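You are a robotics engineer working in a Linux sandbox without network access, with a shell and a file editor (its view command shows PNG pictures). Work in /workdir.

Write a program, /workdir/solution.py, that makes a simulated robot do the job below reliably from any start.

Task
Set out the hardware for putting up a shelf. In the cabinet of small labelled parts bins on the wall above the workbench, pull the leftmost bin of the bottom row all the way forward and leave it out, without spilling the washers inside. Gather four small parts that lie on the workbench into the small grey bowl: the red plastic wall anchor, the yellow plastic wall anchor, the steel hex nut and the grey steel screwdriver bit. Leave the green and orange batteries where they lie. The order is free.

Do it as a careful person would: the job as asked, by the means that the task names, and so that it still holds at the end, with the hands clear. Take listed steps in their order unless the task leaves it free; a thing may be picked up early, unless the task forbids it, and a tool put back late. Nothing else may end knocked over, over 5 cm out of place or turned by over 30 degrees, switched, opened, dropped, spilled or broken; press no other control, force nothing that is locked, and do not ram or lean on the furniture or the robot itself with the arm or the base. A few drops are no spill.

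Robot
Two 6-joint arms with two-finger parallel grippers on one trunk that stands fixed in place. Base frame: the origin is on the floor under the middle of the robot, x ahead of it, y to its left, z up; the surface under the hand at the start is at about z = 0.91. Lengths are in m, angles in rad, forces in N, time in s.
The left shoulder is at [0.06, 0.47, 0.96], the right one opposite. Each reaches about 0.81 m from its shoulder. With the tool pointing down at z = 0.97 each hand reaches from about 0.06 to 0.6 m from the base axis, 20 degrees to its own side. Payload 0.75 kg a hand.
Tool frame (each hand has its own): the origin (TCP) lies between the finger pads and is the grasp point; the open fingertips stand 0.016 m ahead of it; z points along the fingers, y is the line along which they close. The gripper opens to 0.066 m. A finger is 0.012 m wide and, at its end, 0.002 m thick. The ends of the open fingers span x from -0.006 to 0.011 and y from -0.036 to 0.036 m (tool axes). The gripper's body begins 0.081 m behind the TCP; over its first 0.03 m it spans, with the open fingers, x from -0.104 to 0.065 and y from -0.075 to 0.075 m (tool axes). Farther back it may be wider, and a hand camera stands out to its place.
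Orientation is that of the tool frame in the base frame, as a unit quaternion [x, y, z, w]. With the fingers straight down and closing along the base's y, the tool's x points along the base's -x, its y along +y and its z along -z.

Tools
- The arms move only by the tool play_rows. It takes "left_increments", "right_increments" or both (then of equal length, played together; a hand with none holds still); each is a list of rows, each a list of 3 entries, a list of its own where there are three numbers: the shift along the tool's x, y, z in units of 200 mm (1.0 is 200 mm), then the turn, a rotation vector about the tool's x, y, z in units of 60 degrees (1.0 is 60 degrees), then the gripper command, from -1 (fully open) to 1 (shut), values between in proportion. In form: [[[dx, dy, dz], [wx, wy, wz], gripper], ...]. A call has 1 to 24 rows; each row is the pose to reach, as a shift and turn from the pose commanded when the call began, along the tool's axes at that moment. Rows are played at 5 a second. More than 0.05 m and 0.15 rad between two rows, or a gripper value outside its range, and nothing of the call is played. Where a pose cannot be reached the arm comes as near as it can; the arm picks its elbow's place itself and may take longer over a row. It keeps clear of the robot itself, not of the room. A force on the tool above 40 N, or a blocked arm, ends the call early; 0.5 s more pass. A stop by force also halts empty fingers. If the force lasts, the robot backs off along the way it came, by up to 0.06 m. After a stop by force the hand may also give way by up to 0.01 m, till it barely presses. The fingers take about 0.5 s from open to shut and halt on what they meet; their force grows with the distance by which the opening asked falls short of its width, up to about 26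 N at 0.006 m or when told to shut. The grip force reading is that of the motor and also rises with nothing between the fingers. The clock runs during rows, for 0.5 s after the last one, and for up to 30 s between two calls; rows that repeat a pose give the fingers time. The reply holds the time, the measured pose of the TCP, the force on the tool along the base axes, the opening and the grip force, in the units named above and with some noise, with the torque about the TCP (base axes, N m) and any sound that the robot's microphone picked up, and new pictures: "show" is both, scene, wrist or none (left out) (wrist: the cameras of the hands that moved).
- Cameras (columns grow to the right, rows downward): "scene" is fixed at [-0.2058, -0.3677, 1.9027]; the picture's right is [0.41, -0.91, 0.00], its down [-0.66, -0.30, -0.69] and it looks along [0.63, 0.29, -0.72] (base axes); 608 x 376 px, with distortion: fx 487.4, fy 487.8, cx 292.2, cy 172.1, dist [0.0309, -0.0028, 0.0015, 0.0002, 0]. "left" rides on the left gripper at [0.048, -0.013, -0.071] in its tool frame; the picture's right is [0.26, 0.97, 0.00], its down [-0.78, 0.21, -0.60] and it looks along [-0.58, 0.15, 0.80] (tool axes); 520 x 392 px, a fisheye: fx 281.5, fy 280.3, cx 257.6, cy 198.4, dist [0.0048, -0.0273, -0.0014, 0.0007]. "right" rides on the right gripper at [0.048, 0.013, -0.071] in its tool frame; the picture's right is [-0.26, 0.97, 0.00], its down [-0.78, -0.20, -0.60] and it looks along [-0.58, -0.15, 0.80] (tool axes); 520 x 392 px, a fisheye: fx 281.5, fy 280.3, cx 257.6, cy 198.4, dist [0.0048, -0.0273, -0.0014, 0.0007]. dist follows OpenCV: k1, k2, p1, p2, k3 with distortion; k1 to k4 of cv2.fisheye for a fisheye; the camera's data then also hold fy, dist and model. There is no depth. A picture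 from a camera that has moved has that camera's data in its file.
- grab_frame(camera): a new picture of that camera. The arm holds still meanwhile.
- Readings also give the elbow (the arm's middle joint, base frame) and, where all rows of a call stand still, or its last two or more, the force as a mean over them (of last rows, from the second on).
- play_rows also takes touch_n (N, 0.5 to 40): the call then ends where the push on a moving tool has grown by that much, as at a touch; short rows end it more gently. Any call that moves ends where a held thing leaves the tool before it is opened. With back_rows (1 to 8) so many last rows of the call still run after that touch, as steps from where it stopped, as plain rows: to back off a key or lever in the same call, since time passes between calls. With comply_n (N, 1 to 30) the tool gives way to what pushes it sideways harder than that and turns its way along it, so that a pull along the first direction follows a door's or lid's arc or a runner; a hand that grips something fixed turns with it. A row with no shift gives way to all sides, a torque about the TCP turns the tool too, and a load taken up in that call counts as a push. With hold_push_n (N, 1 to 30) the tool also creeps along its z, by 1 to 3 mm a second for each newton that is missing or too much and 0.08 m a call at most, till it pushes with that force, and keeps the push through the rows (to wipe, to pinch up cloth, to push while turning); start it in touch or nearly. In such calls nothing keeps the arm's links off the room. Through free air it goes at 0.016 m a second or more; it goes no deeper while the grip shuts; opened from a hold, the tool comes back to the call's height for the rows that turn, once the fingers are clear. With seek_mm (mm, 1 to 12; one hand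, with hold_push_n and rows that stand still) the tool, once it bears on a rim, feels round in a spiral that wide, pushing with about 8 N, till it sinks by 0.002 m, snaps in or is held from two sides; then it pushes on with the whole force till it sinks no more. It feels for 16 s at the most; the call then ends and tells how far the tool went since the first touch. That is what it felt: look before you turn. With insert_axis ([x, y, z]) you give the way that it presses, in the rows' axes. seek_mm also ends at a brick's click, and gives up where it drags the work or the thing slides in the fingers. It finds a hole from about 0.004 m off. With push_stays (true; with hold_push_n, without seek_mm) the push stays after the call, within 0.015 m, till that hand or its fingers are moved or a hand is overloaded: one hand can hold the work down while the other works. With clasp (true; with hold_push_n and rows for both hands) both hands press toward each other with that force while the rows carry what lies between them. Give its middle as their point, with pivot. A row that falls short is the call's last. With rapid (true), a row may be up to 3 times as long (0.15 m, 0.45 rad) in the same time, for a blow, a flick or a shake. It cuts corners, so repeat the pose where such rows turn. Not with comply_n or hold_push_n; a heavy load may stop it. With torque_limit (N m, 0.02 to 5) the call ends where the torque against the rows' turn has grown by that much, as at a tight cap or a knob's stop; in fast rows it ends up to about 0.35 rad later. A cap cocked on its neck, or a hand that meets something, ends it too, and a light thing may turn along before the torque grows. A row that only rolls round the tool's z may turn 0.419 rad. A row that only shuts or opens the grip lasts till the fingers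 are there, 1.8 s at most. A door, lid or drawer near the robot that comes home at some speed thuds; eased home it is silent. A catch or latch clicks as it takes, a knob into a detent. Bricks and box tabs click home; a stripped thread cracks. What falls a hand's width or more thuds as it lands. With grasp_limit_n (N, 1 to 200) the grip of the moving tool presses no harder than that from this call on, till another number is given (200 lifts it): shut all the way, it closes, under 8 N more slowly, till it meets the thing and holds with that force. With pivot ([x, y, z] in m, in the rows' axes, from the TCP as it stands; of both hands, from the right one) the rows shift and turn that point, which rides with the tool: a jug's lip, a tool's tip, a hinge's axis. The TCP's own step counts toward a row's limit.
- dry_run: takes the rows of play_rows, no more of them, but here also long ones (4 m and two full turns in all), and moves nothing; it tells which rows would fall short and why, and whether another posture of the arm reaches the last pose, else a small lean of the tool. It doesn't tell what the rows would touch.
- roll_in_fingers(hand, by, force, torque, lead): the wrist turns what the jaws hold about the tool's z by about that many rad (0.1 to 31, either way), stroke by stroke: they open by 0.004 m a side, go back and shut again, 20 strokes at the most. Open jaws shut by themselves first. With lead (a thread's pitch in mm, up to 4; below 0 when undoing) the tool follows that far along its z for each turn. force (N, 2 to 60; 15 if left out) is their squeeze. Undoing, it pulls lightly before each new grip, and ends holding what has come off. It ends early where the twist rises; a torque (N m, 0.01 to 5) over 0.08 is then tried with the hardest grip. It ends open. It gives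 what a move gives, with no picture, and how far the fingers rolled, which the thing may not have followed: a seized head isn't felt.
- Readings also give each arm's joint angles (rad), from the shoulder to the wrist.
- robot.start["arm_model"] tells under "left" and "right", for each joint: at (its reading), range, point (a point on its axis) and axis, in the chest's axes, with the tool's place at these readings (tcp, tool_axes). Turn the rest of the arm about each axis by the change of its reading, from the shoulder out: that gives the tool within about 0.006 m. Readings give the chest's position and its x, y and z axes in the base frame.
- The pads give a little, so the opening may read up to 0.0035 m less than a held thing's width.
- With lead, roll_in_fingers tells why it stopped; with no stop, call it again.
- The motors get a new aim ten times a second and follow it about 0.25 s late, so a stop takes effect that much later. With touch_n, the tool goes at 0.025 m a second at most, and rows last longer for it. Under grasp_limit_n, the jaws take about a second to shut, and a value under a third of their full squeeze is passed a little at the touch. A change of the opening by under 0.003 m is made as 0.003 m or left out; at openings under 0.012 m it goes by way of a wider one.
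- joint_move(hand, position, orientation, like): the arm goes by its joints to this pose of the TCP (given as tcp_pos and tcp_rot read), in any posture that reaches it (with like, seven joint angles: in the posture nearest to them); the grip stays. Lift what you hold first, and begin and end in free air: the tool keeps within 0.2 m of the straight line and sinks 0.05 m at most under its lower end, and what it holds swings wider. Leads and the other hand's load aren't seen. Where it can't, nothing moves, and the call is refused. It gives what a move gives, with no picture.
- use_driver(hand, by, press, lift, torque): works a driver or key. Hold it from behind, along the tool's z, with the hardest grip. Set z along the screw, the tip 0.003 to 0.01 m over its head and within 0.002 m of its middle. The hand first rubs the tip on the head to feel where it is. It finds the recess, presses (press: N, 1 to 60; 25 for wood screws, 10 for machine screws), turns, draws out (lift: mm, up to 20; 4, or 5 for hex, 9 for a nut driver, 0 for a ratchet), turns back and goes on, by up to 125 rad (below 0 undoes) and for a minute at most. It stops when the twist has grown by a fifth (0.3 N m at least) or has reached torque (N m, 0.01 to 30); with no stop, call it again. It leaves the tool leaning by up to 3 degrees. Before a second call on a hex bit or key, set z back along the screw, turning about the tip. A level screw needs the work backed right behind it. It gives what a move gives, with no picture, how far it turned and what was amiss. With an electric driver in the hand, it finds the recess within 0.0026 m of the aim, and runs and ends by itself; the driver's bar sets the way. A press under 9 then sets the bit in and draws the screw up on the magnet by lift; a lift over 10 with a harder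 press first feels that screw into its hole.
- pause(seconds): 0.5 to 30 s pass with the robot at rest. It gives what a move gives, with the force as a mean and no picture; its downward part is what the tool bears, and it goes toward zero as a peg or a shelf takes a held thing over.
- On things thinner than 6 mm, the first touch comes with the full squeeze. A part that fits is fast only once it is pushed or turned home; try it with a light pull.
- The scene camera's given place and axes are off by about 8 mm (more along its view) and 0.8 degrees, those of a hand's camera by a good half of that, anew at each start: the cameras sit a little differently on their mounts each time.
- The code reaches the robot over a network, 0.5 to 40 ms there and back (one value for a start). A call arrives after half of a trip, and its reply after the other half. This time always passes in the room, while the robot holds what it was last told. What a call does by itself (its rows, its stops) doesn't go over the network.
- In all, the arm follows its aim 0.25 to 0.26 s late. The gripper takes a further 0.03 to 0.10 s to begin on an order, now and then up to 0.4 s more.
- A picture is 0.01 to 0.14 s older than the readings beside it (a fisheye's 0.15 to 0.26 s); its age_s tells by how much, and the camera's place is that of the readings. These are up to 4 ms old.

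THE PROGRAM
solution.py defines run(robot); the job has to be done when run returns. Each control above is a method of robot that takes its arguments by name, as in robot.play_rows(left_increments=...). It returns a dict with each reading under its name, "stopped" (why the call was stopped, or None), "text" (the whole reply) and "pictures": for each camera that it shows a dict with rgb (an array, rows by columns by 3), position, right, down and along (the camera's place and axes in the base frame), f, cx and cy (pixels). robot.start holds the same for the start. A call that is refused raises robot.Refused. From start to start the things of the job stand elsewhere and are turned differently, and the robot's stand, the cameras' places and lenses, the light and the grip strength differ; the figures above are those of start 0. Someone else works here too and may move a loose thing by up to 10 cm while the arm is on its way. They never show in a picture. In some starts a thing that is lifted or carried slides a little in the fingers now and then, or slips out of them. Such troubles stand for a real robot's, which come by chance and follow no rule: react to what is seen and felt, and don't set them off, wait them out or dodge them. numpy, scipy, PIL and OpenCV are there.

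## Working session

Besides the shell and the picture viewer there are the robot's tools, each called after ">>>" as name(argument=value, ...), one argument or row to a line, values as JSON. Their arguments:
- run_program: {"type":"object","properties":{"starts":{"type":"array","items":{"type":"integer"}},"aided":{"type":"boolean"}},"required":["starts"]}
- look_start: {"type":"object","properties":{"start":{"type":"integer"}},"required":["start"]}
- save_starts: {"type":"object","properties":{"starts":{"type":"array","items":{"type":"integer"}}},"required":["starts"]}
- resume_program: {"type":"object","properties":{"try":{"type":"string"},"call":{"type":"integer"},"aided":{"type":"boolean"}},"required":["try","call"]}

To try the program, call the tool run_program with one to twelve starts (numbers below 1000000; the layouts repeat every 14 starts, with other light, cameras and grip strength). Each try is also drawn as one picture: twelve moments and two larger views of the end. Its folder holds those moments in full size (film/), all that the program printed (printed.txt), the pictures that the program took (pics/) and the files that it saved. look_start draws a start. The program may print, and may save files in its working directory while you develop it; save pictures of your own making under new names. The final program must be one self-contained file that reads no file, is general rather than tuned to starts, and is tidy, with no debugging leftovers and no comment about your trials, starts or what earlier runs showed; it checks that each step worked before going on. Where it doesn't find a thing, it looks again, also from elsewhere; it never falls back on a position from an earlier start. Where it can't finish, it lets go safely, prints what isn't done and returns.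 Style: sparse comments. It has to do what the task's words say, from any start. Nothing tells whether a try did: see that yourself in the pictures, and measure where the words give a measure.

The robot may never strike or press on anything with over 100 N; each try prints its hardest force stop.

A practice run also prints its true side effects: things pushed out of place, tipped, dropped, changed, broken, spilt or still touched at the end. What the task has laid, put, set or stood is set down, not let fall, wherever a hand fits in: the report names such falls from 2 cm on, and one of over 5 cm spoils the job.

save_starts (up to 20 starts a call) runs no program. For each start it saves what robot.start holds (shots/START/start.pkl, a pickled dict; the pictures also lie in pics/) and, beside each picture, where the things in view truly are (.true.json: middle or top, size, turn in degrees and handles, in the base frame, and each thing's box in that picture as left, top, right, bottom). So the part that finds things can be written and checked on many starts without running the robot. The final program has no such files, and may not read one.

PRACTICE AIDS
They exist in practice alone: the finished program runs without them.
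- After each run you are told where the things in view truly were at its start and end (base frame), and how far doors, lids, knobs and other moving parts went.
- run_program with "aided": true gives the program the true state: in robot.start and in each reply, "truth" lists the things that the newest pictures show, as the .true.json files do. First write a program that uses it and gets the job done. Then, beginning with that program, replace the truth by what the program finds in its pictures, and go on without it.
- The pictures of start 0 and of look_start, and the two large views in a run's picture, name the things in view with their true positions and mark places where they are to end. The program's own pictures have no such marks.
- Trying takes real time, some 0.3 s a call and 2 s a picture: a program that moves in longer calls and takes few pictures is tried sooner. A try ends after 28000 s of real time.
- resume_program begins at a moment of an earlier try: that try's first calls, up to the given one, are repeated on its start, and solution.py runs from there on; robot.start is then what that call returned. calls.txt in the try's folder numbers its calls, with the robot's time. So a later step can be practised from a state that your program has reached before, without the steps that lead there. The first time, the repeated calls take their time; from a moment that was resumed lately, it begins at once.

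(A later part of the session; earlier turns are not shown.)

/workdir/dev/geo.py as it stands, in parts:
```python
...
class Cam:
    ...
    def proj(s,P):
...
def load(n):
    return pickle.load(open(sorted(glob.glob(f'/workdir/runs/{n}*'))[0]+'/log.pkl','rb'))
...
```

View /workdir/v/a.png

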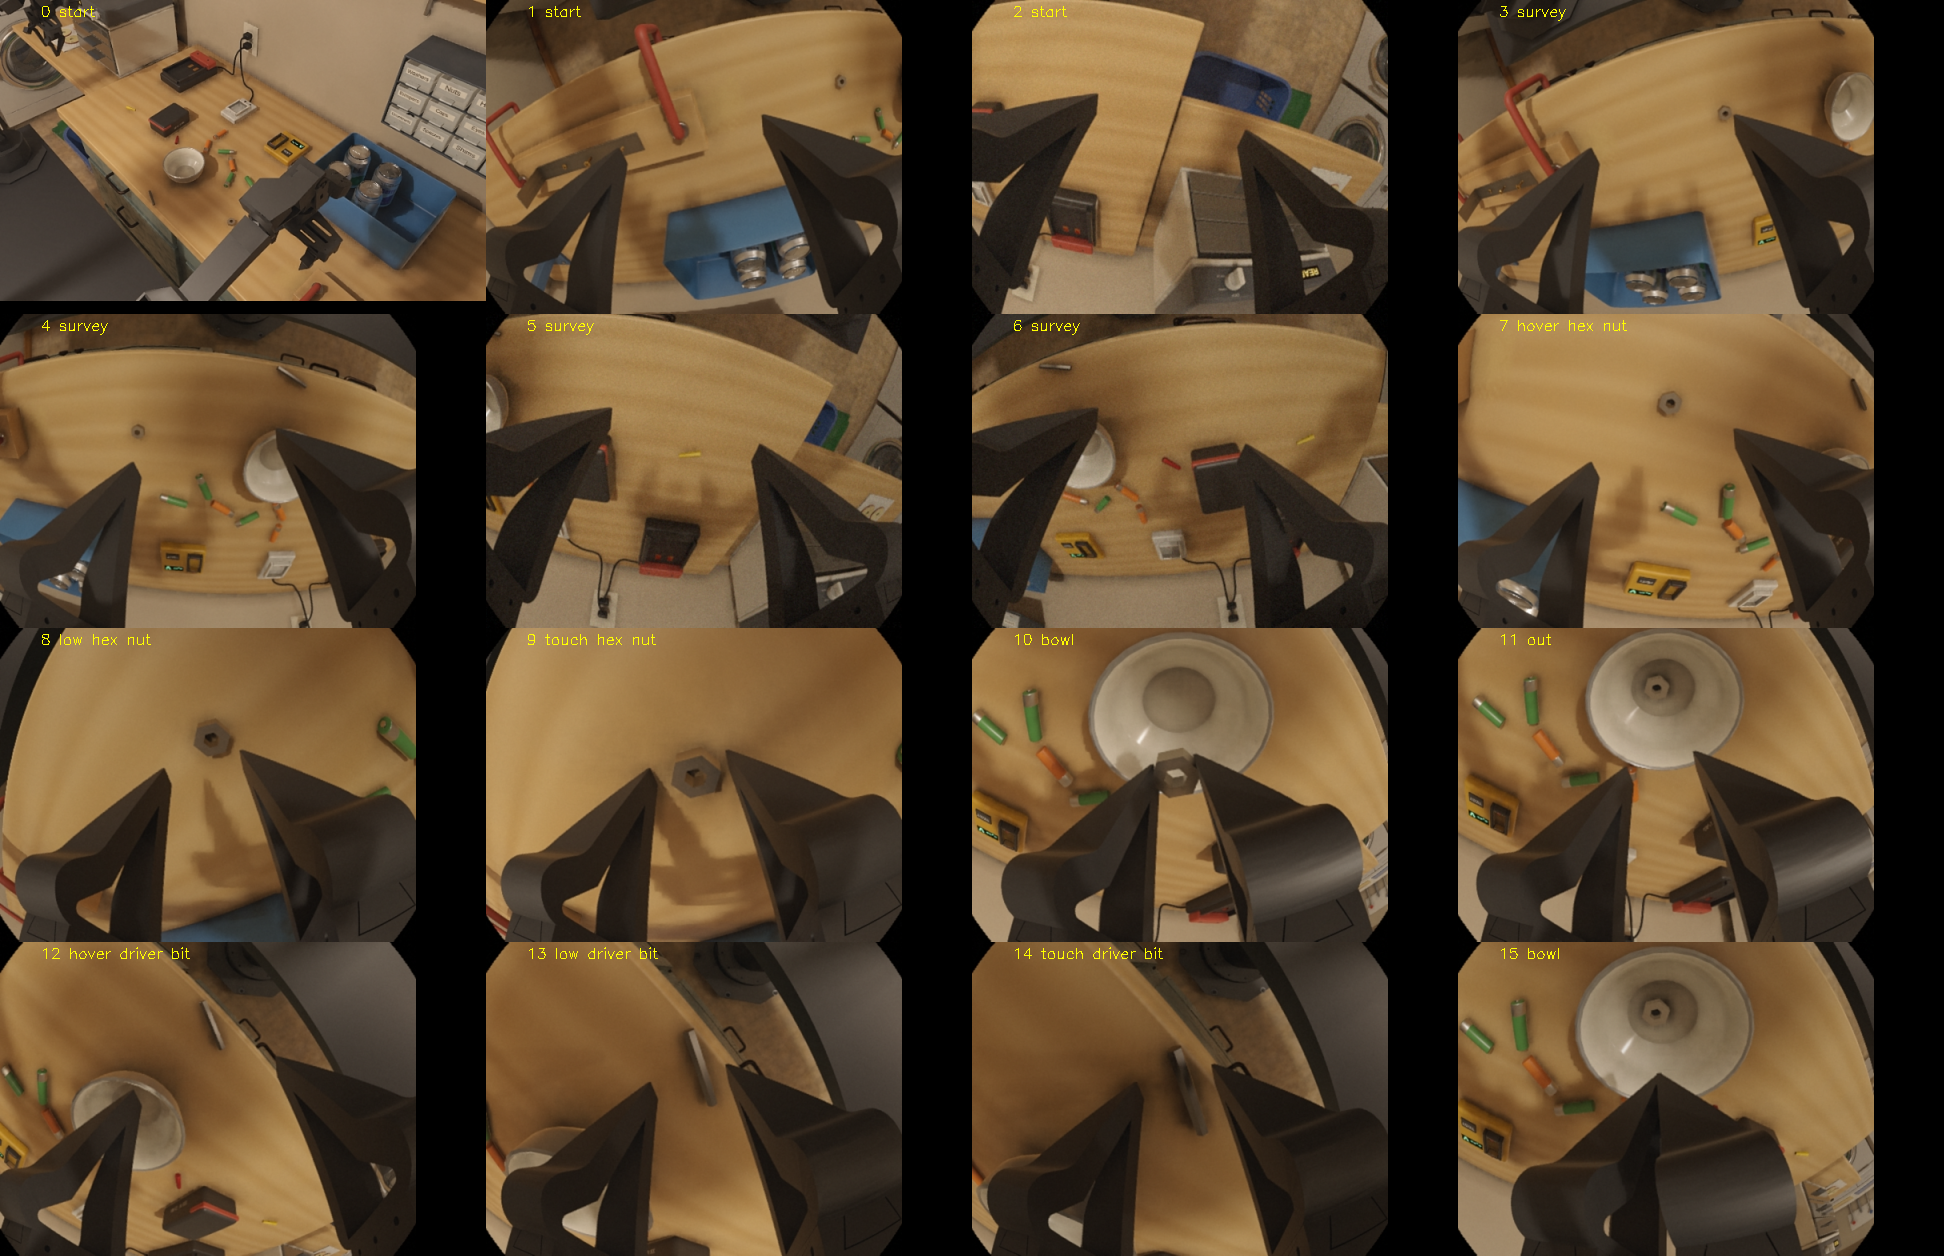

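```bash
cd /workdir && cat summ.py; python3 - <<'E'
import json,glob,numpy as np
for s in range(14):
    T={}
    for f in glob.glob(f'shots/{s}/pics/*.true.json'):
        d=json.load(open(f))
        d=d if isinstance(d,list) else d.get('things',d)
        for t in d:
            k=(t['name'],tuple(np.round(t.get('centre',t.get('top')),3)))
            T[k]=t
    if s==0: print(sorted({k[0] for k in T})); print(list(T.values())[0])
    print(s,'; '.join(f"{k[0].split()[-1]} {k[1][0]:.3f},{k[1][1]:.3f},{t['yaw']:.0f}" for k,t in sorted(T.items()) if k[0] in('wall anchor','hex nut','driver bit','small bowl')))
E
```

```text
import json,glob,sys,pickle
for s in range(20):
    th={}
    for c in ['scene','left','right']:
        for t in json.load(open(f'shots/{s}/pics/000_{c}.true.json'))['things']:
            th[(t['name'],tuple(t['centre']))]=t
    print('--',s)
    for (n,c),t in sorted(th.items()):
        if n in('empty can','top drying tray','middle drying tray'): continue
        print('  ',n,c,t.get('size',''),t.get('yaw',''),t.get('handles',''),t.get('axis',''))
['AA battery', 'dehydrator dial', 'driver bit', 'empty can', 'grommets drawer', 'hex nut', 'middle bracket screw head', 'middle drying tray', 'recycling crate', 'small bowl', 'top drying tray', 'wall anchor']
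{'name': 'grommets drawer', 'centre': [0.826, -0.474, 1.146], 'handles': [[0.757, -0.474, 1.142]], 'moves': 'slides', 'axis': [-1.0, 0.0, 0.0], 'now': 0.0, 'shut_open': [0.0, 0.09]}
0 bit 0.362,-0.185,-83; nut 0.469,-0.230,-4; bowl 0.381,-0.070,-175; anchor 0.274,0.031,142; anchor 0.291,0.177,-153
1 bit 0.299,-0.300,49; nut 0.309,-0.239,97; bowl 0.312,-0.062,-173; anchor 0.319,0.082,-43; anchor 0.344,0.297,47
2 bit 0.275,-0.317,-9; nut 0.272,-0.419,149; bowl 0.369,-0.036,-48; anchor 0.274,0.105,176; anchor 0.428,0.236,12
3 bit 0.274,-0.028,159; nut 0.379,-0.237,32; bowl 0.396,-0.022,-1; anchor 0.445,0.338,23; anchor 0.465,0.106,135
4 bit 0.342,-0.345,-149; nut 0.391,-0.207,-82; bowl 0.328,-0.040,24; anchor 0.357,0.291,-152; anchor 0.364,0.077,175
5 bit 0.306,-0.235,-103; nut 0.377,-0.240,119; bowl 0.360,-0.029,77; anchor 0.278,0.089,-80; anchor 0.399,0.227,-8
6 bit 0.393,-0.218,-99; nut 0.378,-0.430,-85; bowl 0.364,-0.116,-83; anchor 0.382,0.101,137; anchor 0.402,0.010,-105
7 bit 0.282,-0.241,176; nut 0.380,-0.198,75; bowl 0.327,-0.097,1; anchor 0.308,0.105,168; anchor 0.397,0.181,103
8 bit 0.311,-0.236,-95; nut 0.289,-0.358,-153; bowl 0.391,-0.067,-17; anchor 0.350,0.077,-162; anchor 0.369,0.229,2
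9 bit 0.429,-0.267,53; nut 0.281,-0.345,122; bowl 0.386,-0.022,-22; anchor 0.273,0.236,48; anchor 0.279,0.046,-48
10 bit 0.330,-0.217,139; nut 0.413,-0.335,0; bowl 0.348,-0.002,75; anchor 0.334,0.254,-179; anchor 0.392,0.110,-149
11 bit 0.296,-0.177,-89; nut 0.448,-0.231,-33; bowl 0.368,-0.021,32; anchor 0.289,0.094,98; anchor 0.413,0.246,-149
12 bit 0.318,-0.271,168; nut 0.288,-0.327,98; bowl 0.329,-0.049,-91; anchor 0.345,0.063,-100; anchor 0.417,0.315,-102
13 bit 0.411,-0.269,138; nut 0.357,-0.287,117; bowl 0.376,-0.160,167; anchor 0.353,0.219,-55; anchor 0.372,-0.007,-94
```

```bash
cd /workdir && python3 - <<'E'
import sys; sys.path.insert(0,'dev')
from geo import *
rows=[]
for s in (1,3,6,9,13,17):
    L=pickle.load(open(f'runs/005_start{s}/log.pkl','rb'))
    rows.append(np.vstack([l['pic']['rgb'][::-1,::-1,::-1] for l in L if l['tag'] in('cab far','cab mid','cab near')]))
M=np.hstack(rows); cv2.imwrite('v/a.png',cv2.resize(M,None,fx=.64,fy=.64,interpolation=cv2.INTER_AREA))
E
```

```text
(no output)
```

View /workdir/v/a.png

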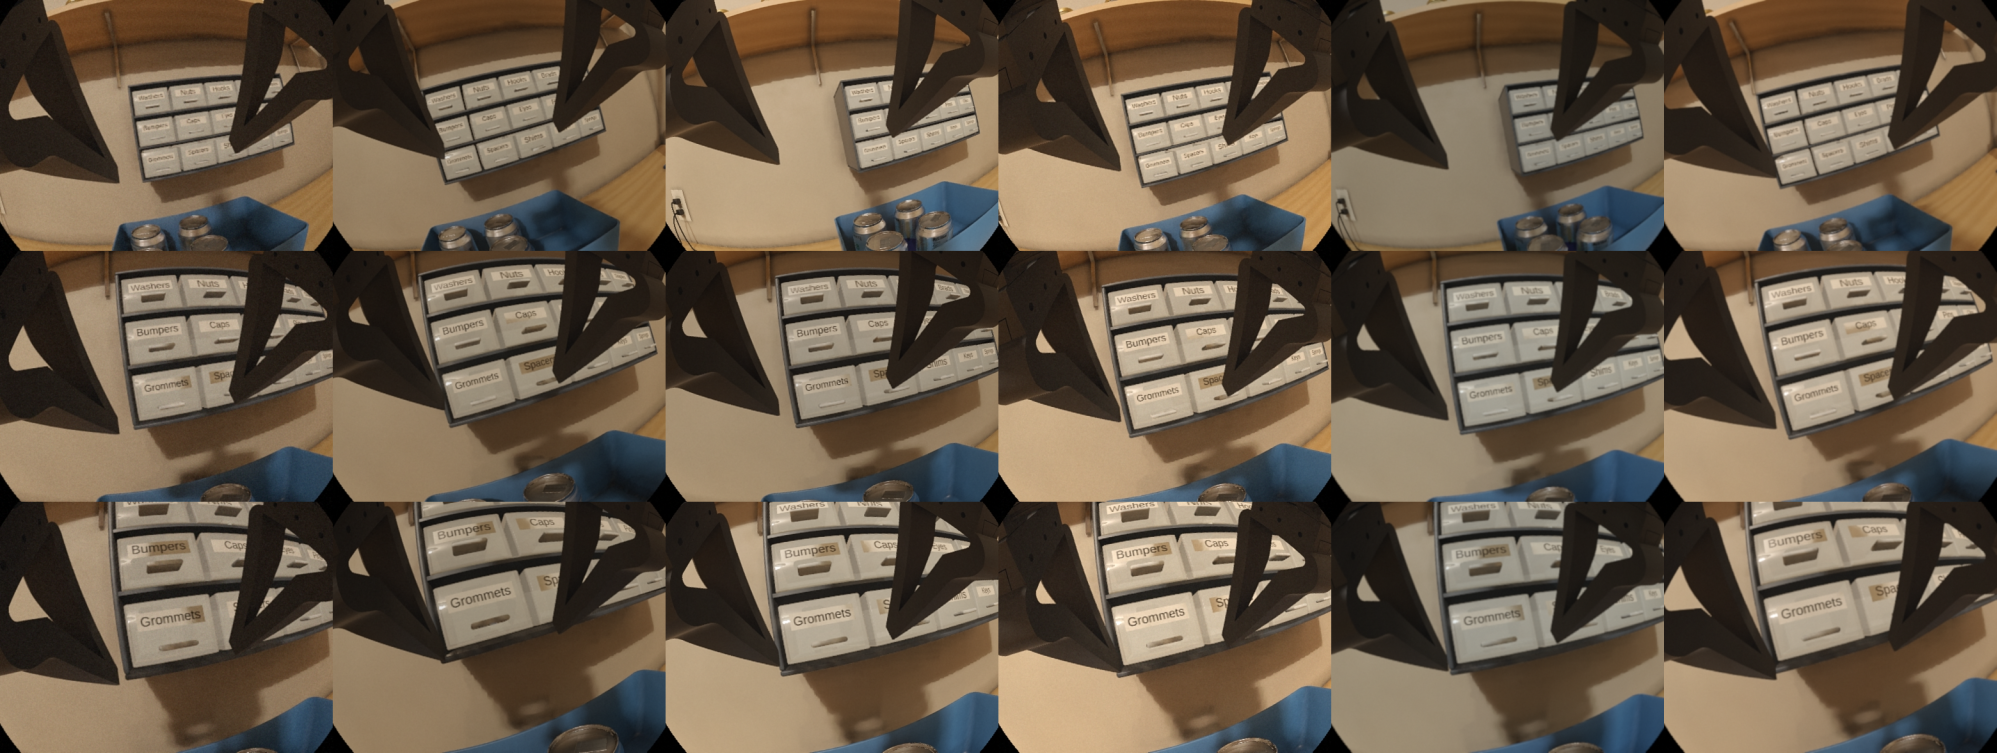

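```bash
cd /workdir && cat > t6.py <<'E'
import sys; sys.path.insert(0,'dev')
from geo import *
rows=[]
for s in (1,6,9):
    L=pickle.load(open(f'runs/005_start{s}/log.pkl','rb'))
    hd=[t for t in L[29]['truth'] if 'drawer' in t['name']][0]['handles'][0]
    ims=[]
    for l in L:
        if l['tag'] in('cab far','cab mid','cab near'):
            c=Cam(l['pic'])
            Z,Y=np.meshgrid(np.arange(0.2,-0.06,-0.0006)+hd[2],np.arange(0.08,-0.3,-0.0006)+hd[1],indexing='ij')
            uv=c.proj(np.stack([np.full_like(Y,0.765),Y,Z],-1)).astype('f4')
            im=cv2.remap(c.rgb[:,:,::-1].copy(),uv[...,0],uv[...,1],cv2.INTER_CUBIC)
            cv2.drawMarker(im,(int(.08/.0006),int(.2/.0006)),(0,0,255),0,10)
            ims.append(im)
    rows.append(np.hstack(ims))
cv2.imwrite('v/a.png',np.vstack(rows))
E
python3 t6.py
```

```text
(no output)
```

View /workdir/v/a.png

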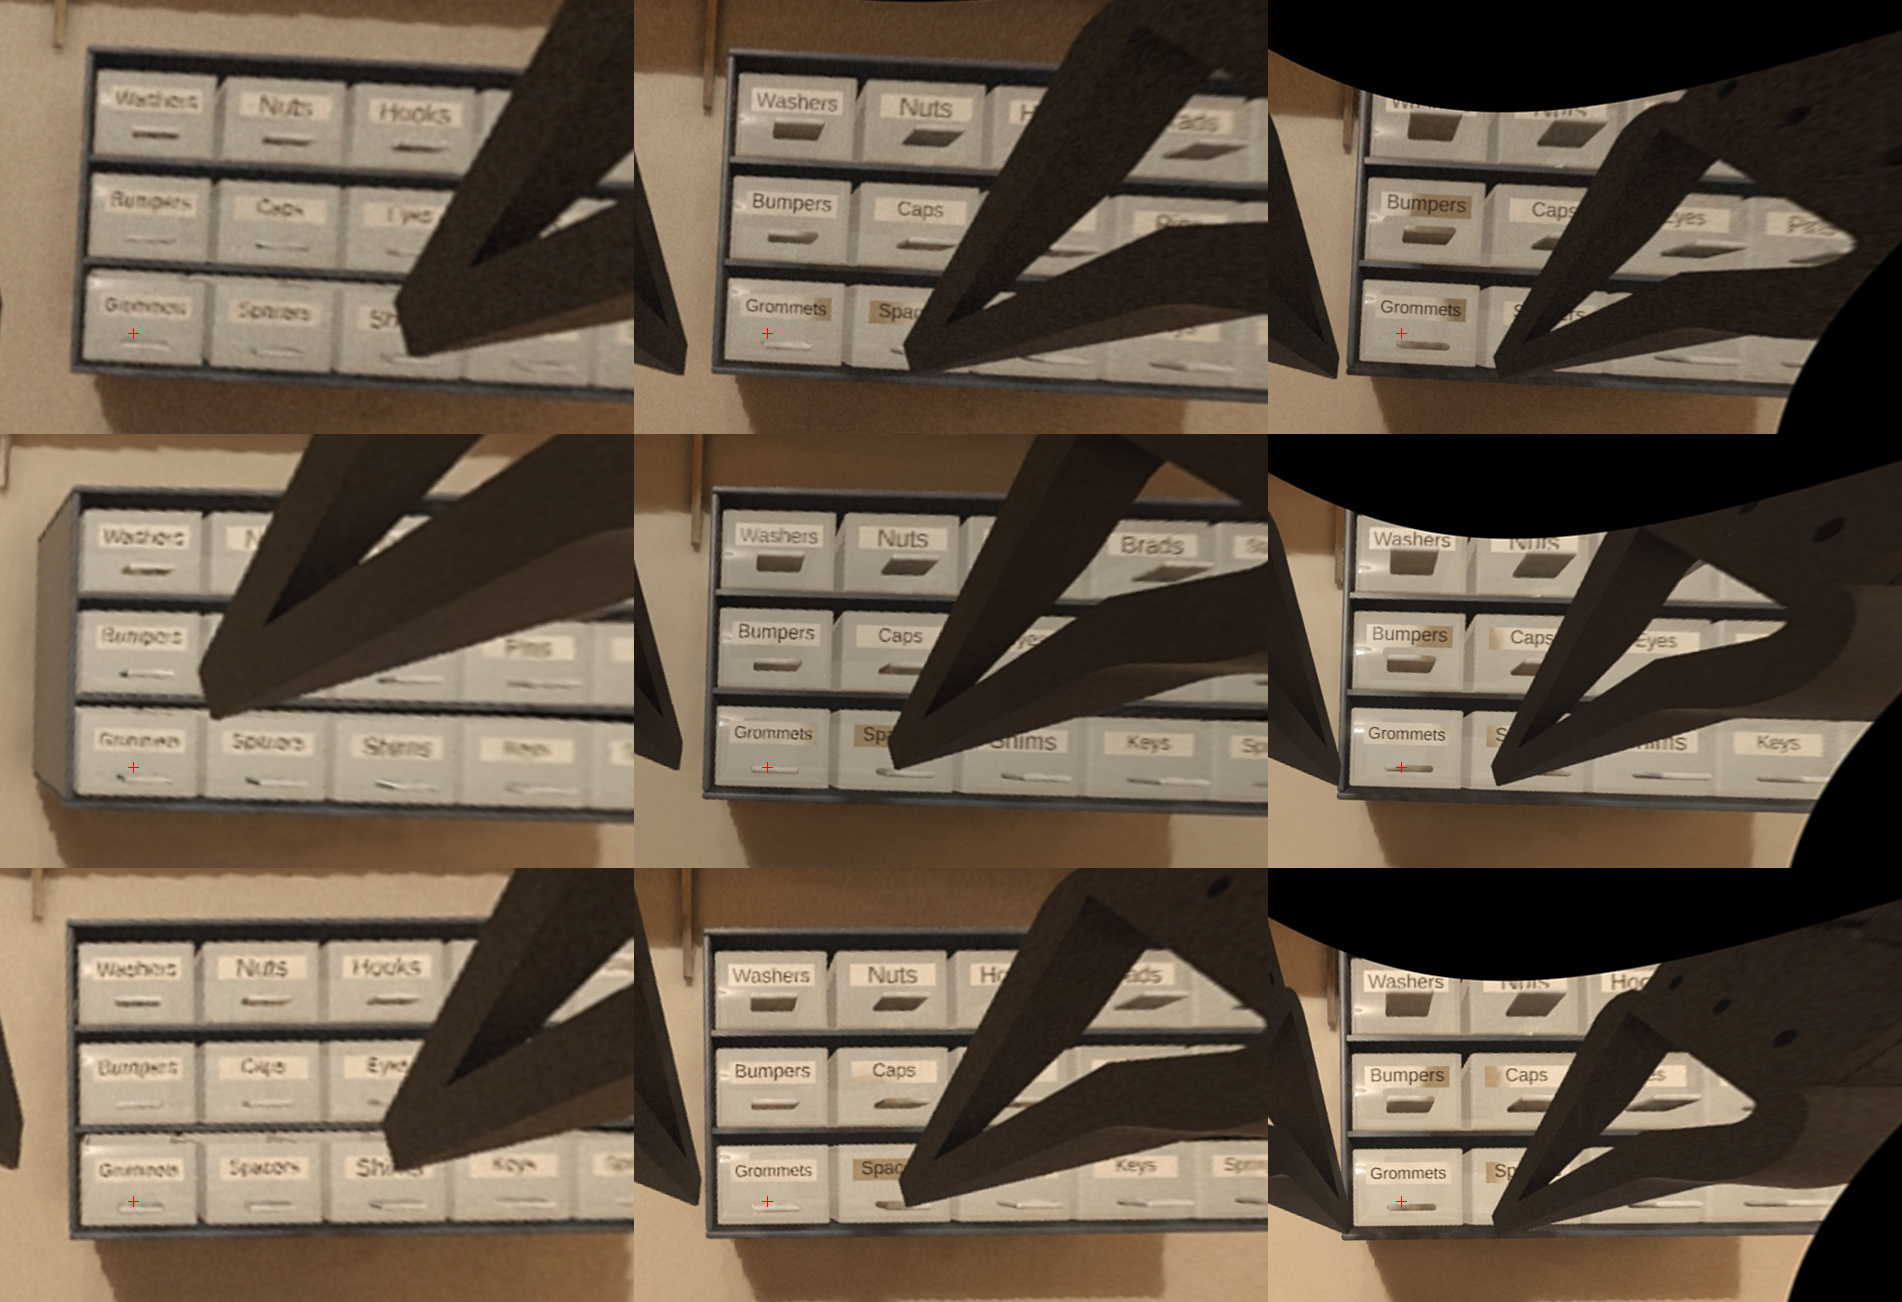

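```bash
cd /workdir && python3 - <<'E'
import json,glob
print({tuple(t['axis']) for f in glob.glob('shots/*/pics/*.true.json') for t in json.load(open(f))['things'] if 'drawer' in t['name']})
E
cat > dev/see.py <<'E'
import cv2
import numpy as np
from scipy.ndimage import map_coordinates
from scipy.optimize import minimize
from scipy.spatial.transform import Rotation as Rot

BENCH = 0.91
TIP = 0.016
# Outline of a finger in tool axes: x, y outward from the pad, z.
TIP_NEAR, TIP_FAR = (0.0087, 0, TIP), (-0.0007, -0.0005, TIP)
KNEE, SPINE = (0.0186, 0.0238, -0.0353), (-0.029, 0.0079, -0.05)
FINGER = [TIP_NEAR, TIP_FAR, KNEE, SPINE, (0.0185, 0.006, -0.037), (0.025, 0.027, -0.042),
          (0.025, 0.027, -0.058), (0.019, 0.006, -0.07), (-0.04, 0.009, -0.07), (-0.04, 0.027, -0.07)]


def finger_points(points, side, opening):
    return np.array(points) * [1, side, 1] + [0, side * opening / 2, 0]


class View:
    """A picture, its camera, and which of its pixels show the room."""

    def __init__(self, picture):
        self.rgb = picture["rgb"]
        self.origin = np.array(picture["position"], float)
        self.axes = Rot.from_matrix(np.transpose([picture[k] for k in ("right", "down", "along")])).as_matrix()
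        self.focal = np.array([picture["f"], picture.get("fy", picture["f"])])
        self.centre = np.array([picture["cx"], picture["cy"]])
        self.dist = np.array(picture.get("dist", [0.0] * 5))
        self.fisheye = picture.get("model") == "fisheye"
        self.clear = cv2.erode((self.rgb.max(2) > 3).astype(np.uint8), np.ones((7, 7), np.uint8))

    def project(self, points):
        q = (points - self.origin) @ self.axes
        r = np.hypot(q[..., 0], q[..., 1]) + 1e-12
        angle, k = np.arctan2(r, q[..., 2]), self.dist
        if self.fisheye:
            radius = angle * np.polyval([k[3], k[2], k[1], k[0], 1], angle ** 2)
        else:
            t = np.tan(np.minimum(angle, 0.9))
            radius = t * np.polyval([k[4], k[1], k[0], 1], t ** 2)
        radius = np.where(angle > 1.25, 5.0, radius)
        return q[..., :2] * (radius / r)[..., None] * self.focal + self.centre

    def hide_fingers(self, position, rotation, opening):
        for side in (-1, 1):
            corners = finger_points(FINGER, side, opening) @ rotation.T + position
            t = np.linspace(0, 1, 8)[:, None, None, None]
            edges = (corners[:, None] * t + corners[None] * (1 - t)).reshape(-1, 3)
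            uv = self.project(edges)
            hull = cv2.convexHull(uv[np.abs(uv - self.centre).max(1) < 400].astype(np.int32))
            cv2.fillPoly(self.clear, [hull], 0)
            cv2.polylines(self.clear, [hull], True, 0, 7)

    def sample(self, points):
        uv = self.project(points).astype(np.float32)
        rgb = cv2.remap(self.rgb.astype(np.float32), uv, None, cv2.INTER_LINEAR)
        return rgb, cv2.remap(self.clear, uv, None, cv2.INTER_NEAREST) > 0


def camera_shift(views, rotations, position_in_tool, axes_in_tool):
    pass
E
cat > dev/data.py <<'E'
import pickle, glob, numpy as np
from see import *
import see
np.set_printoptions(precision=4, suppress=True, linewidth=200)
def calib(ls,h):
    l=ls[0]; c=View(l['pic']); p,R=tcp(l,h); o0=R.T@(c.origin-p); c.axes=R.T@c.axes
    g=np.max([np.log(l['pic']['rgb'][...,0].astype('f4')+10) for l in ls],0)
    P=[];D=[]
    for s in (-1,1):
        for a,b,t0,t1,n in ((KNEE,TIP_NEAR,.25,.97,25),(TIP_NEAR,TIP_FAR,.15,.85,10),(TIP_FAR,SPINE,.03,.8,25)):
            a,b=finger_points([a,b],s,0.066)
            t=np.linspace(t0,t1,n)[:,None]; P.append(a*(1-t)+b*t); D.append(np.tile(s*(b-a),(n,1)))
    P=np.vstack(P);D=np.vstack(D)
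    c.origin=o0
    d=c.project(P+D*0.01)-c.project(P); n=np.c_[-d[:,1],d[:,0]]; n/=np.linalg.norm(n,axis=1)[:,None]
    x=np.zeros(3)
    for sg in (8,3,1):
        b=cv2.GaussianBlur(g,(0,0),sg)
        def cost(x):
            c.origin=o0+x/1000; uv=c.project(P)
            f=lambda q:map_coordinates(b,q.T[::-1],order=1,mode='nearest')
            return -np.mean(f(uv+n*sg)-f(uv-n*sg))
        r=minimize(cost,x,method='Nelder-Mead',options=dict(initial_simplex=x+np.vstack([np.zeros(3),np.eye(3)])*sg*.4,xatol=.02,fatol=1e-4)); x=r.x
    return x/1000
def tcp(l,h=None):
    h=h or l['cam']
    return np.array(l['last'][h+'_tcp_pos']),Rot.from_quat(l['last'][h+'_tcp_rot']).as_matrix()
def load(s):
    L=pickle.load(open(f'/workdir/runs/005_start{s}/log.pkl','rb'))
    sh={h:calib([l for l in L if l['cam']==h and l['tag'] in('start','survey')],h) for h in('left','right')}
    for l in L:
        v=View(l['pic']); h=l['cam']; l['view']=v
        if h!='scene':
            p,R=tcp(l); v.origin=v.origin+R@sh[h]; v.hide_fingers(p,R,l['last'][h+'_opening'])
    return L
def montage(ims,cols,out='/workdir/v/a.png'):
    H=max(i.shape[0] for i in ims);W=max(i.shape[1] for i in ims)
    M=np.zeros((H*((len(ims)+cols-1)//cols),W*cols,3),np.uint8)
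    for k,i in enumerate(ims): M[k//cols*H:k//cols*H+i.shape[0],k%cols*W:k%cols*W+i.shape[1]]=i
    cv2.imwrite(out,M[:,:,::-1])
E
cat > t7.py <<'E'
import sys; sys.path.insert(0,'dev')
from data import *
ims=[]
for s in (1,13):
    L=load(s)
    for i in (4,6,8,10,14,29):
        v=L[i]['view']; im=v.rgb.copy(); im[v.clear==0,2]=160; ims.append(im)
montage(ims,4)
E
python3 t7.py
```

```text
{(-1.0, 0.0, 0.0)}
```

View /workdir/v/a.png

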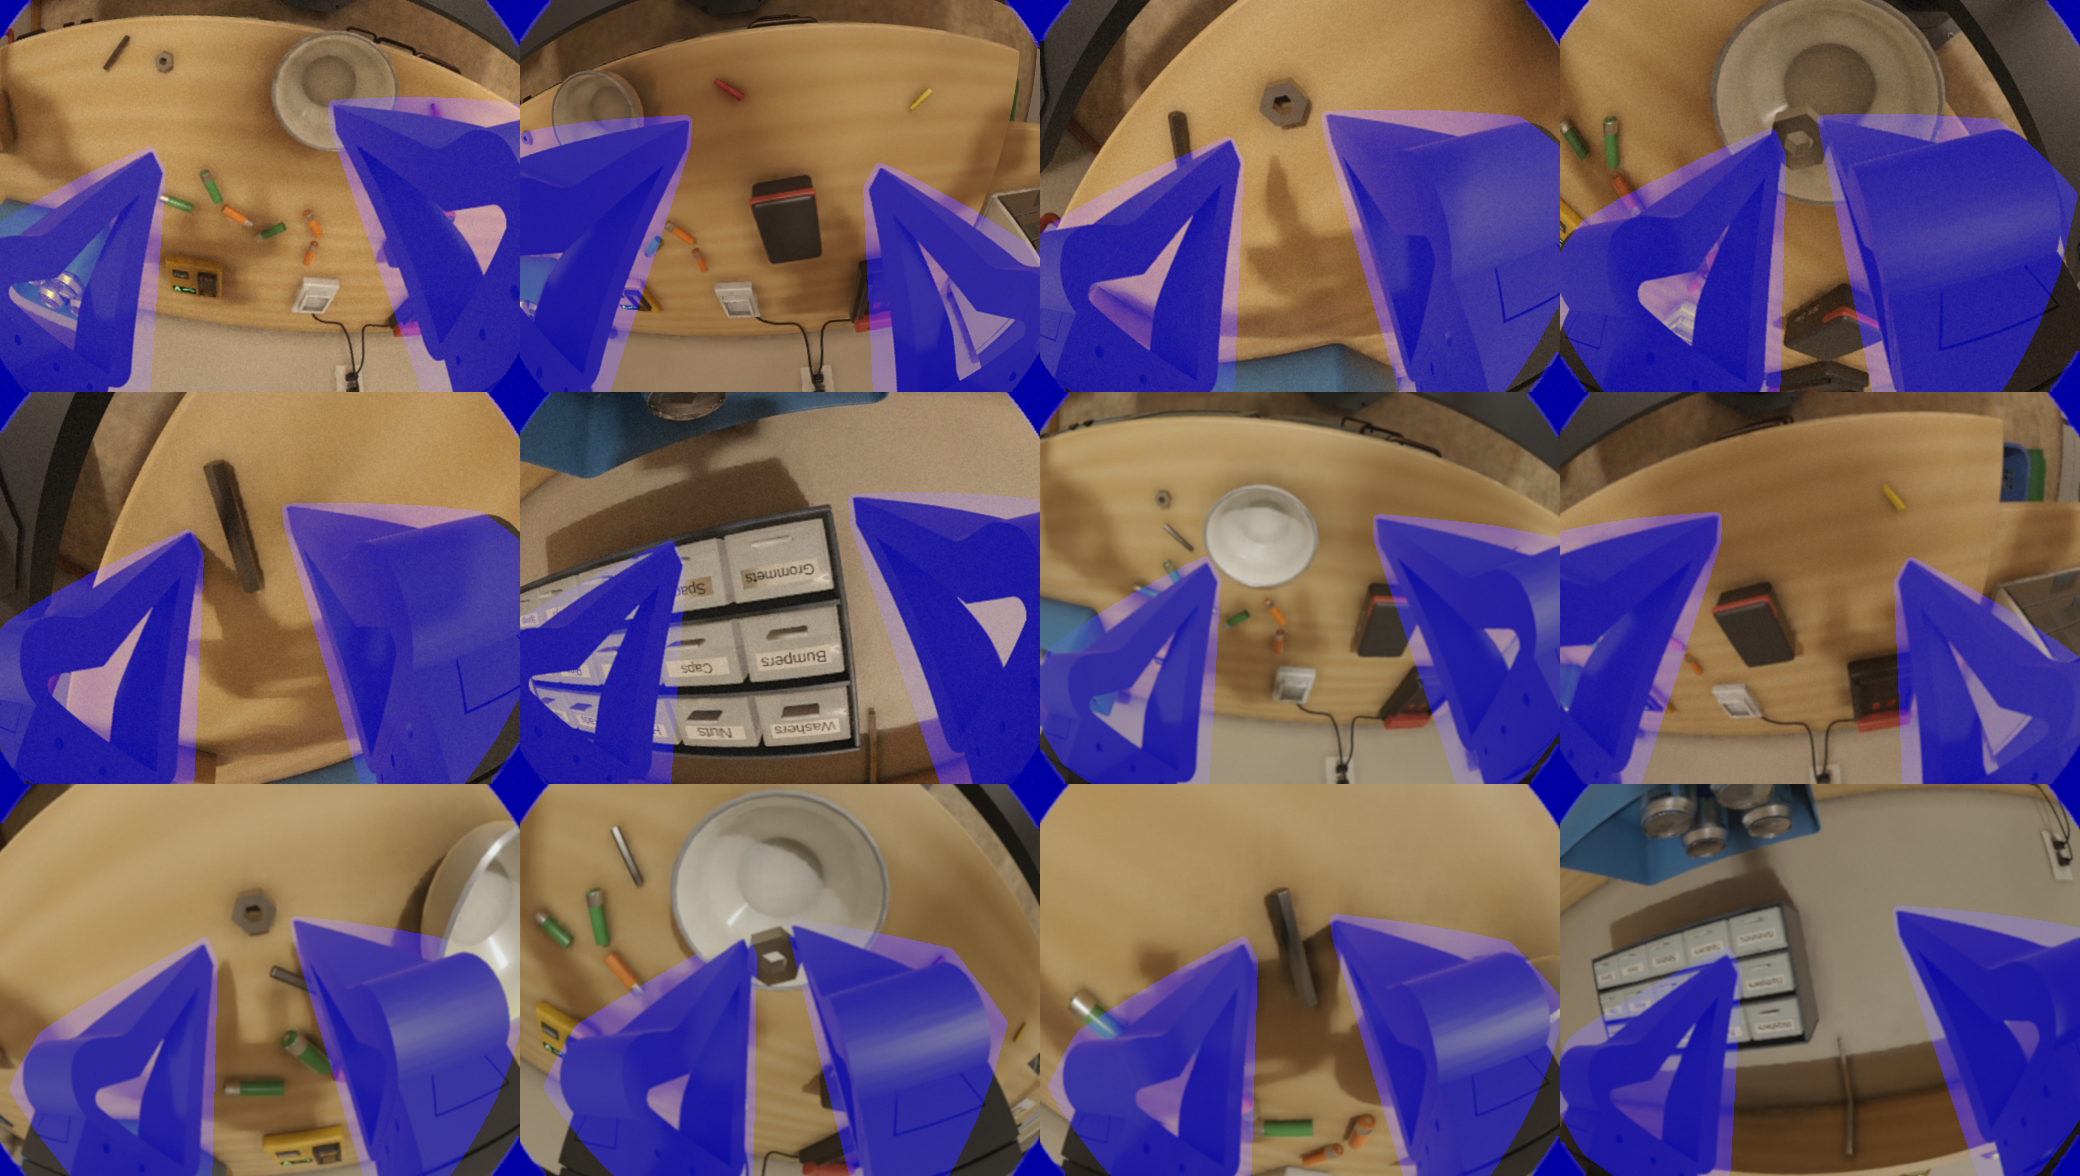

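```bash
cd /workdir && cat > t8.py <<'E'
import sys; sys.path.insert(0,'dev')
from data import *
def grid(c,half,res,z):
    a=np.arange(-half,half+res/2,res)
    X,Y=np.meshgrid(c[0]-a,c[1]-a,indexing='ij')
    return np.stack([X,Y,np.full_like(X,z)],-1)
def feats(rgb,ok):
    lg=np.log(rgb+8)
    l=lg[...,1]; u=lg[...,0]-lg[...,1]; v=lg[...,1]-lg[...,2]
    w=ok&(u>0.1)&(u<0.65)&(v>0.25)
    out=[]
    l0=np.median(l[w])
    A=np.stack([np.ones_like(l),l-l0],-1)
    co=np.array([[np.median(u[w]),np.median(v[w])],[-0.25,-0.3]])
    uv=np.stack([u,v],-1)
    for t in (0.2,0.12,0.08):
        r=uv-A@co
        s=ok&(np.linalg.norm(r,axis=-1)<t)
        co=np.linalg.lstsq(A[s],uv[s],rcond=None)[0]
    print(co.ravel().round(2),round(np.exp(l0)),(uv-A@co)[s].std(0).round(3))
    return uv-A@co,l-l0
ims=[]
for s in (1,3,6,9,13,17):
    L=load(s)
    for i in map(int,sys.argv[3:]):
        l=L[i]; p,_=tcp(l)
        rgb,ok=l['view'].sample(grid(p,float(sys.argv[1]),float(sys.argv[2]),0.914))
        rgb=cv2.GaussianBlur(rgb,(0,0),0.8)
        r,ll=feats(rgb,ok)
        ims.append((rgb*ok[...,None]).astype('u1'))
        f=np.stack([128+r[...,0]*300,128+r[...,1]*300,128-(r[...,0]+r[...,1])*300],-1).clip(0,255)
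        ims.append((f*ok[...,None]).astype('u1'))
montage(ims,2*len(sys.argv[3:])*(2 if len(sys.argv)<6 and 0 else 1))
E
python3 t8.py 0.06 0.0005 8 13 14 23
```

```text
[ 0.23  0.44 -0.3  -0.34] 152 [0.009 0.023]
[ 0.23  0.44 -0.3  -0.32] 150 [0.009 0.025]
[ 0.28  0.47 -0.29 -0.24] 124 [0.012 0.026]
[ 0.26  0.45 -0.29 -0.27] 139 [0.007 0.021]
[ 0.25  0.49 -0.25 -0.21] 122 [0.007 0.02 ]
[ 0.35  0.55 -0.21 -0.08] 90 [0.012 0.021]
[ 0.35  0.54 -0.13 -0.  ] 78 [0.018 0.022]
[ 0.24  0.46 -0.25 -0.21] 132 [0.009 0.027]
[ 0.21  0.43 -0.26 -0.32] 163 [0.006 0.02 ]
[ 0.22  0.43 -0.21 -0.15] 166 [0.008 0.027]
[ 0.23  0.45 -0.25 -0.24] 152 [0.012 0.026]
[ 0.3   0.56 -0.16 -0.03] 126 [0.01  0.018]
[ 0.24  0.45 -0.12  0.01] 164 [0.013 0.031]
[ 0.23  0.45 -0.27 -0.36] 174 [0.006 0.023]
[ 0.25  0.45 -0.26 -0.21] 164 [0.009 0.024]
[ 0.27  0.47 -0.27 -0.28] 156 [0.007 0.022]
[ 0.17  0.38 -0.24 -0.33] 153 [0.007 0.021]
[ 0.18  0.38 -0.25 -0.25] 156 [0.008 0.025]
[ 0.19  0.39 -0.22 -0.18] 135 [0.012 0.027]
[ 0.27  0.46 -0.3  -0.4 ] 118 [0.006 0.017]
[ 0.25  0.46 -0.27 -0.28] 141 [0.007 0.02 ]
[ 0.34  0.54 -0.22 -0.07] 108 [0.01  0.021]
[ 0.34  0.53 -0.13  0.02] 97 [0.017 0.022]
[ 0.32  0.5  -0.28 -0.29] 147 [0.007 0.024]
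```

View /workdir/v/a.png

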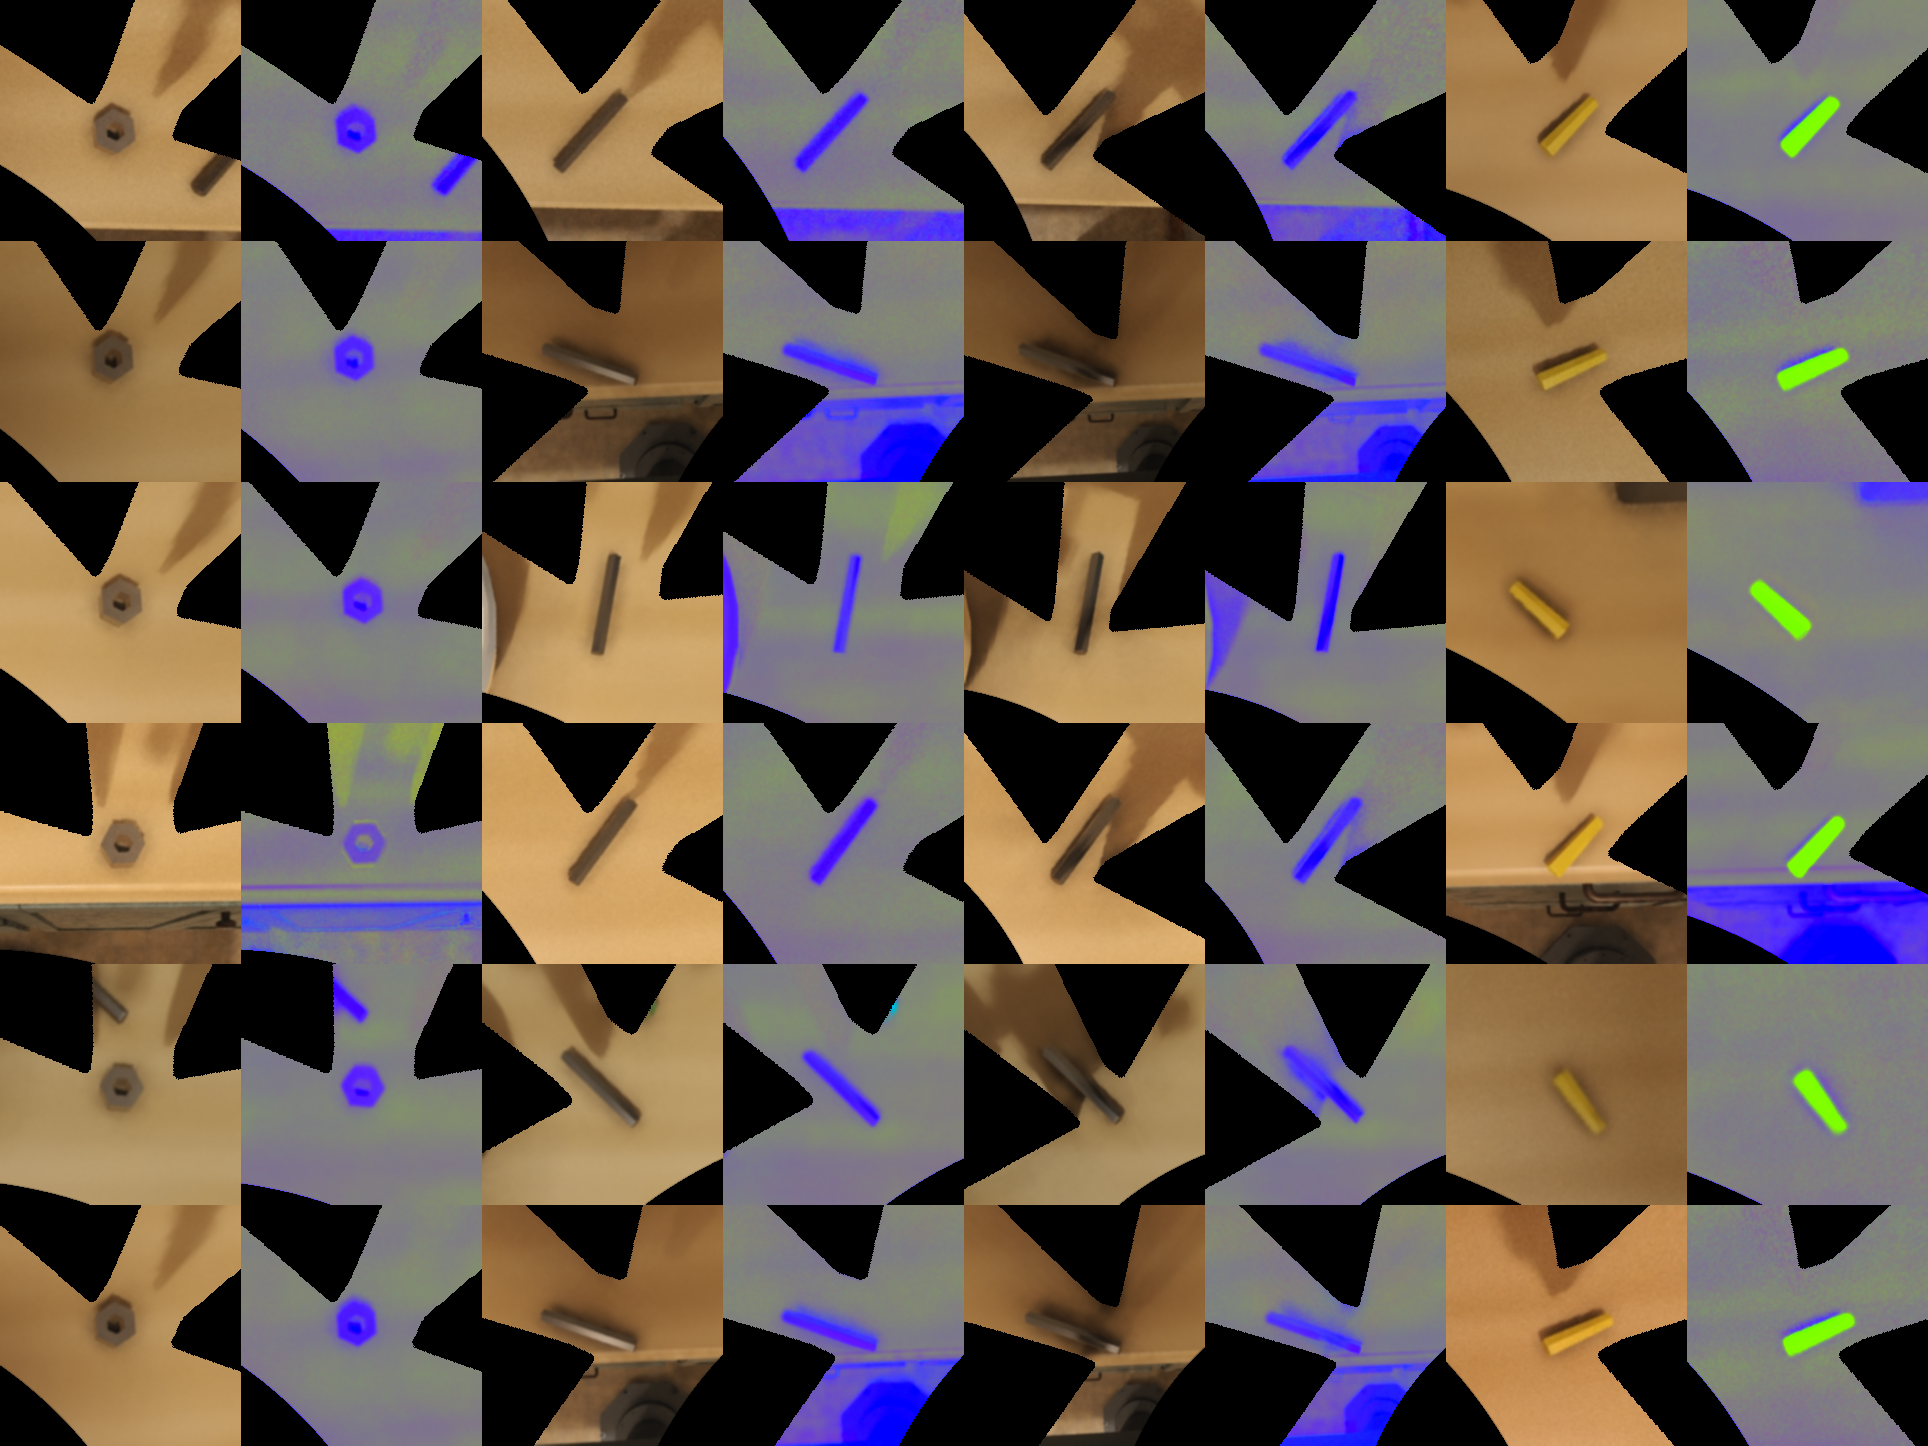

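```bash
cd /workdir && cat > t9.py <<'E'
import sys; sys.path.insert(0,'dev')
from data import *
def grid(c,half,res,z):
    a=np.arange(-half,half+res/2,res)
    X,Y=np.meshgrid(c[0]-a,c[1]-a,indexing='ij')
    return np.stack([X,Y,np.full_like(X,z)],-1)
ims=[]
for s in (1,3,6,9,13,17):
    L=load(s)
    for i in (4,9,14,24):
        l=L[i]; p,_=tcp(l)
        g=grid(p,0.15 if i==4 else 0.05,0.001 if i==4 else 0.0004,0.914)
        rgb,ok=l['view'].sample(g); ok&=g[...,0]>0.275
        rgb=cv2.GaussianBlur(rgb,(0,0),1.2)
        lg=np.log(rgb[ok]+1)
        im=np.zeros((240,480,3),'f4')
        for k,f in enumerate((lg[:,0]-lg[:,1],lg[:,1]-lg[:,2])):
            H=np.histogram2d(-f,lg[:,0],bins=(240,480),range=((-1.2,0),(2.5,5.6)))[0]
            im[...,k]=np.log1p(H)*120
        im[::40,:,2]=120; im[:,[int((np.log(x)-2.5)/3.1*480) for x in (25,50,100,200)],2]=120
        ims.append(im.clip(0,255).astype('u1'))
montage(ims,4)
E
python3 t9.py
```

```text
(no output)
```

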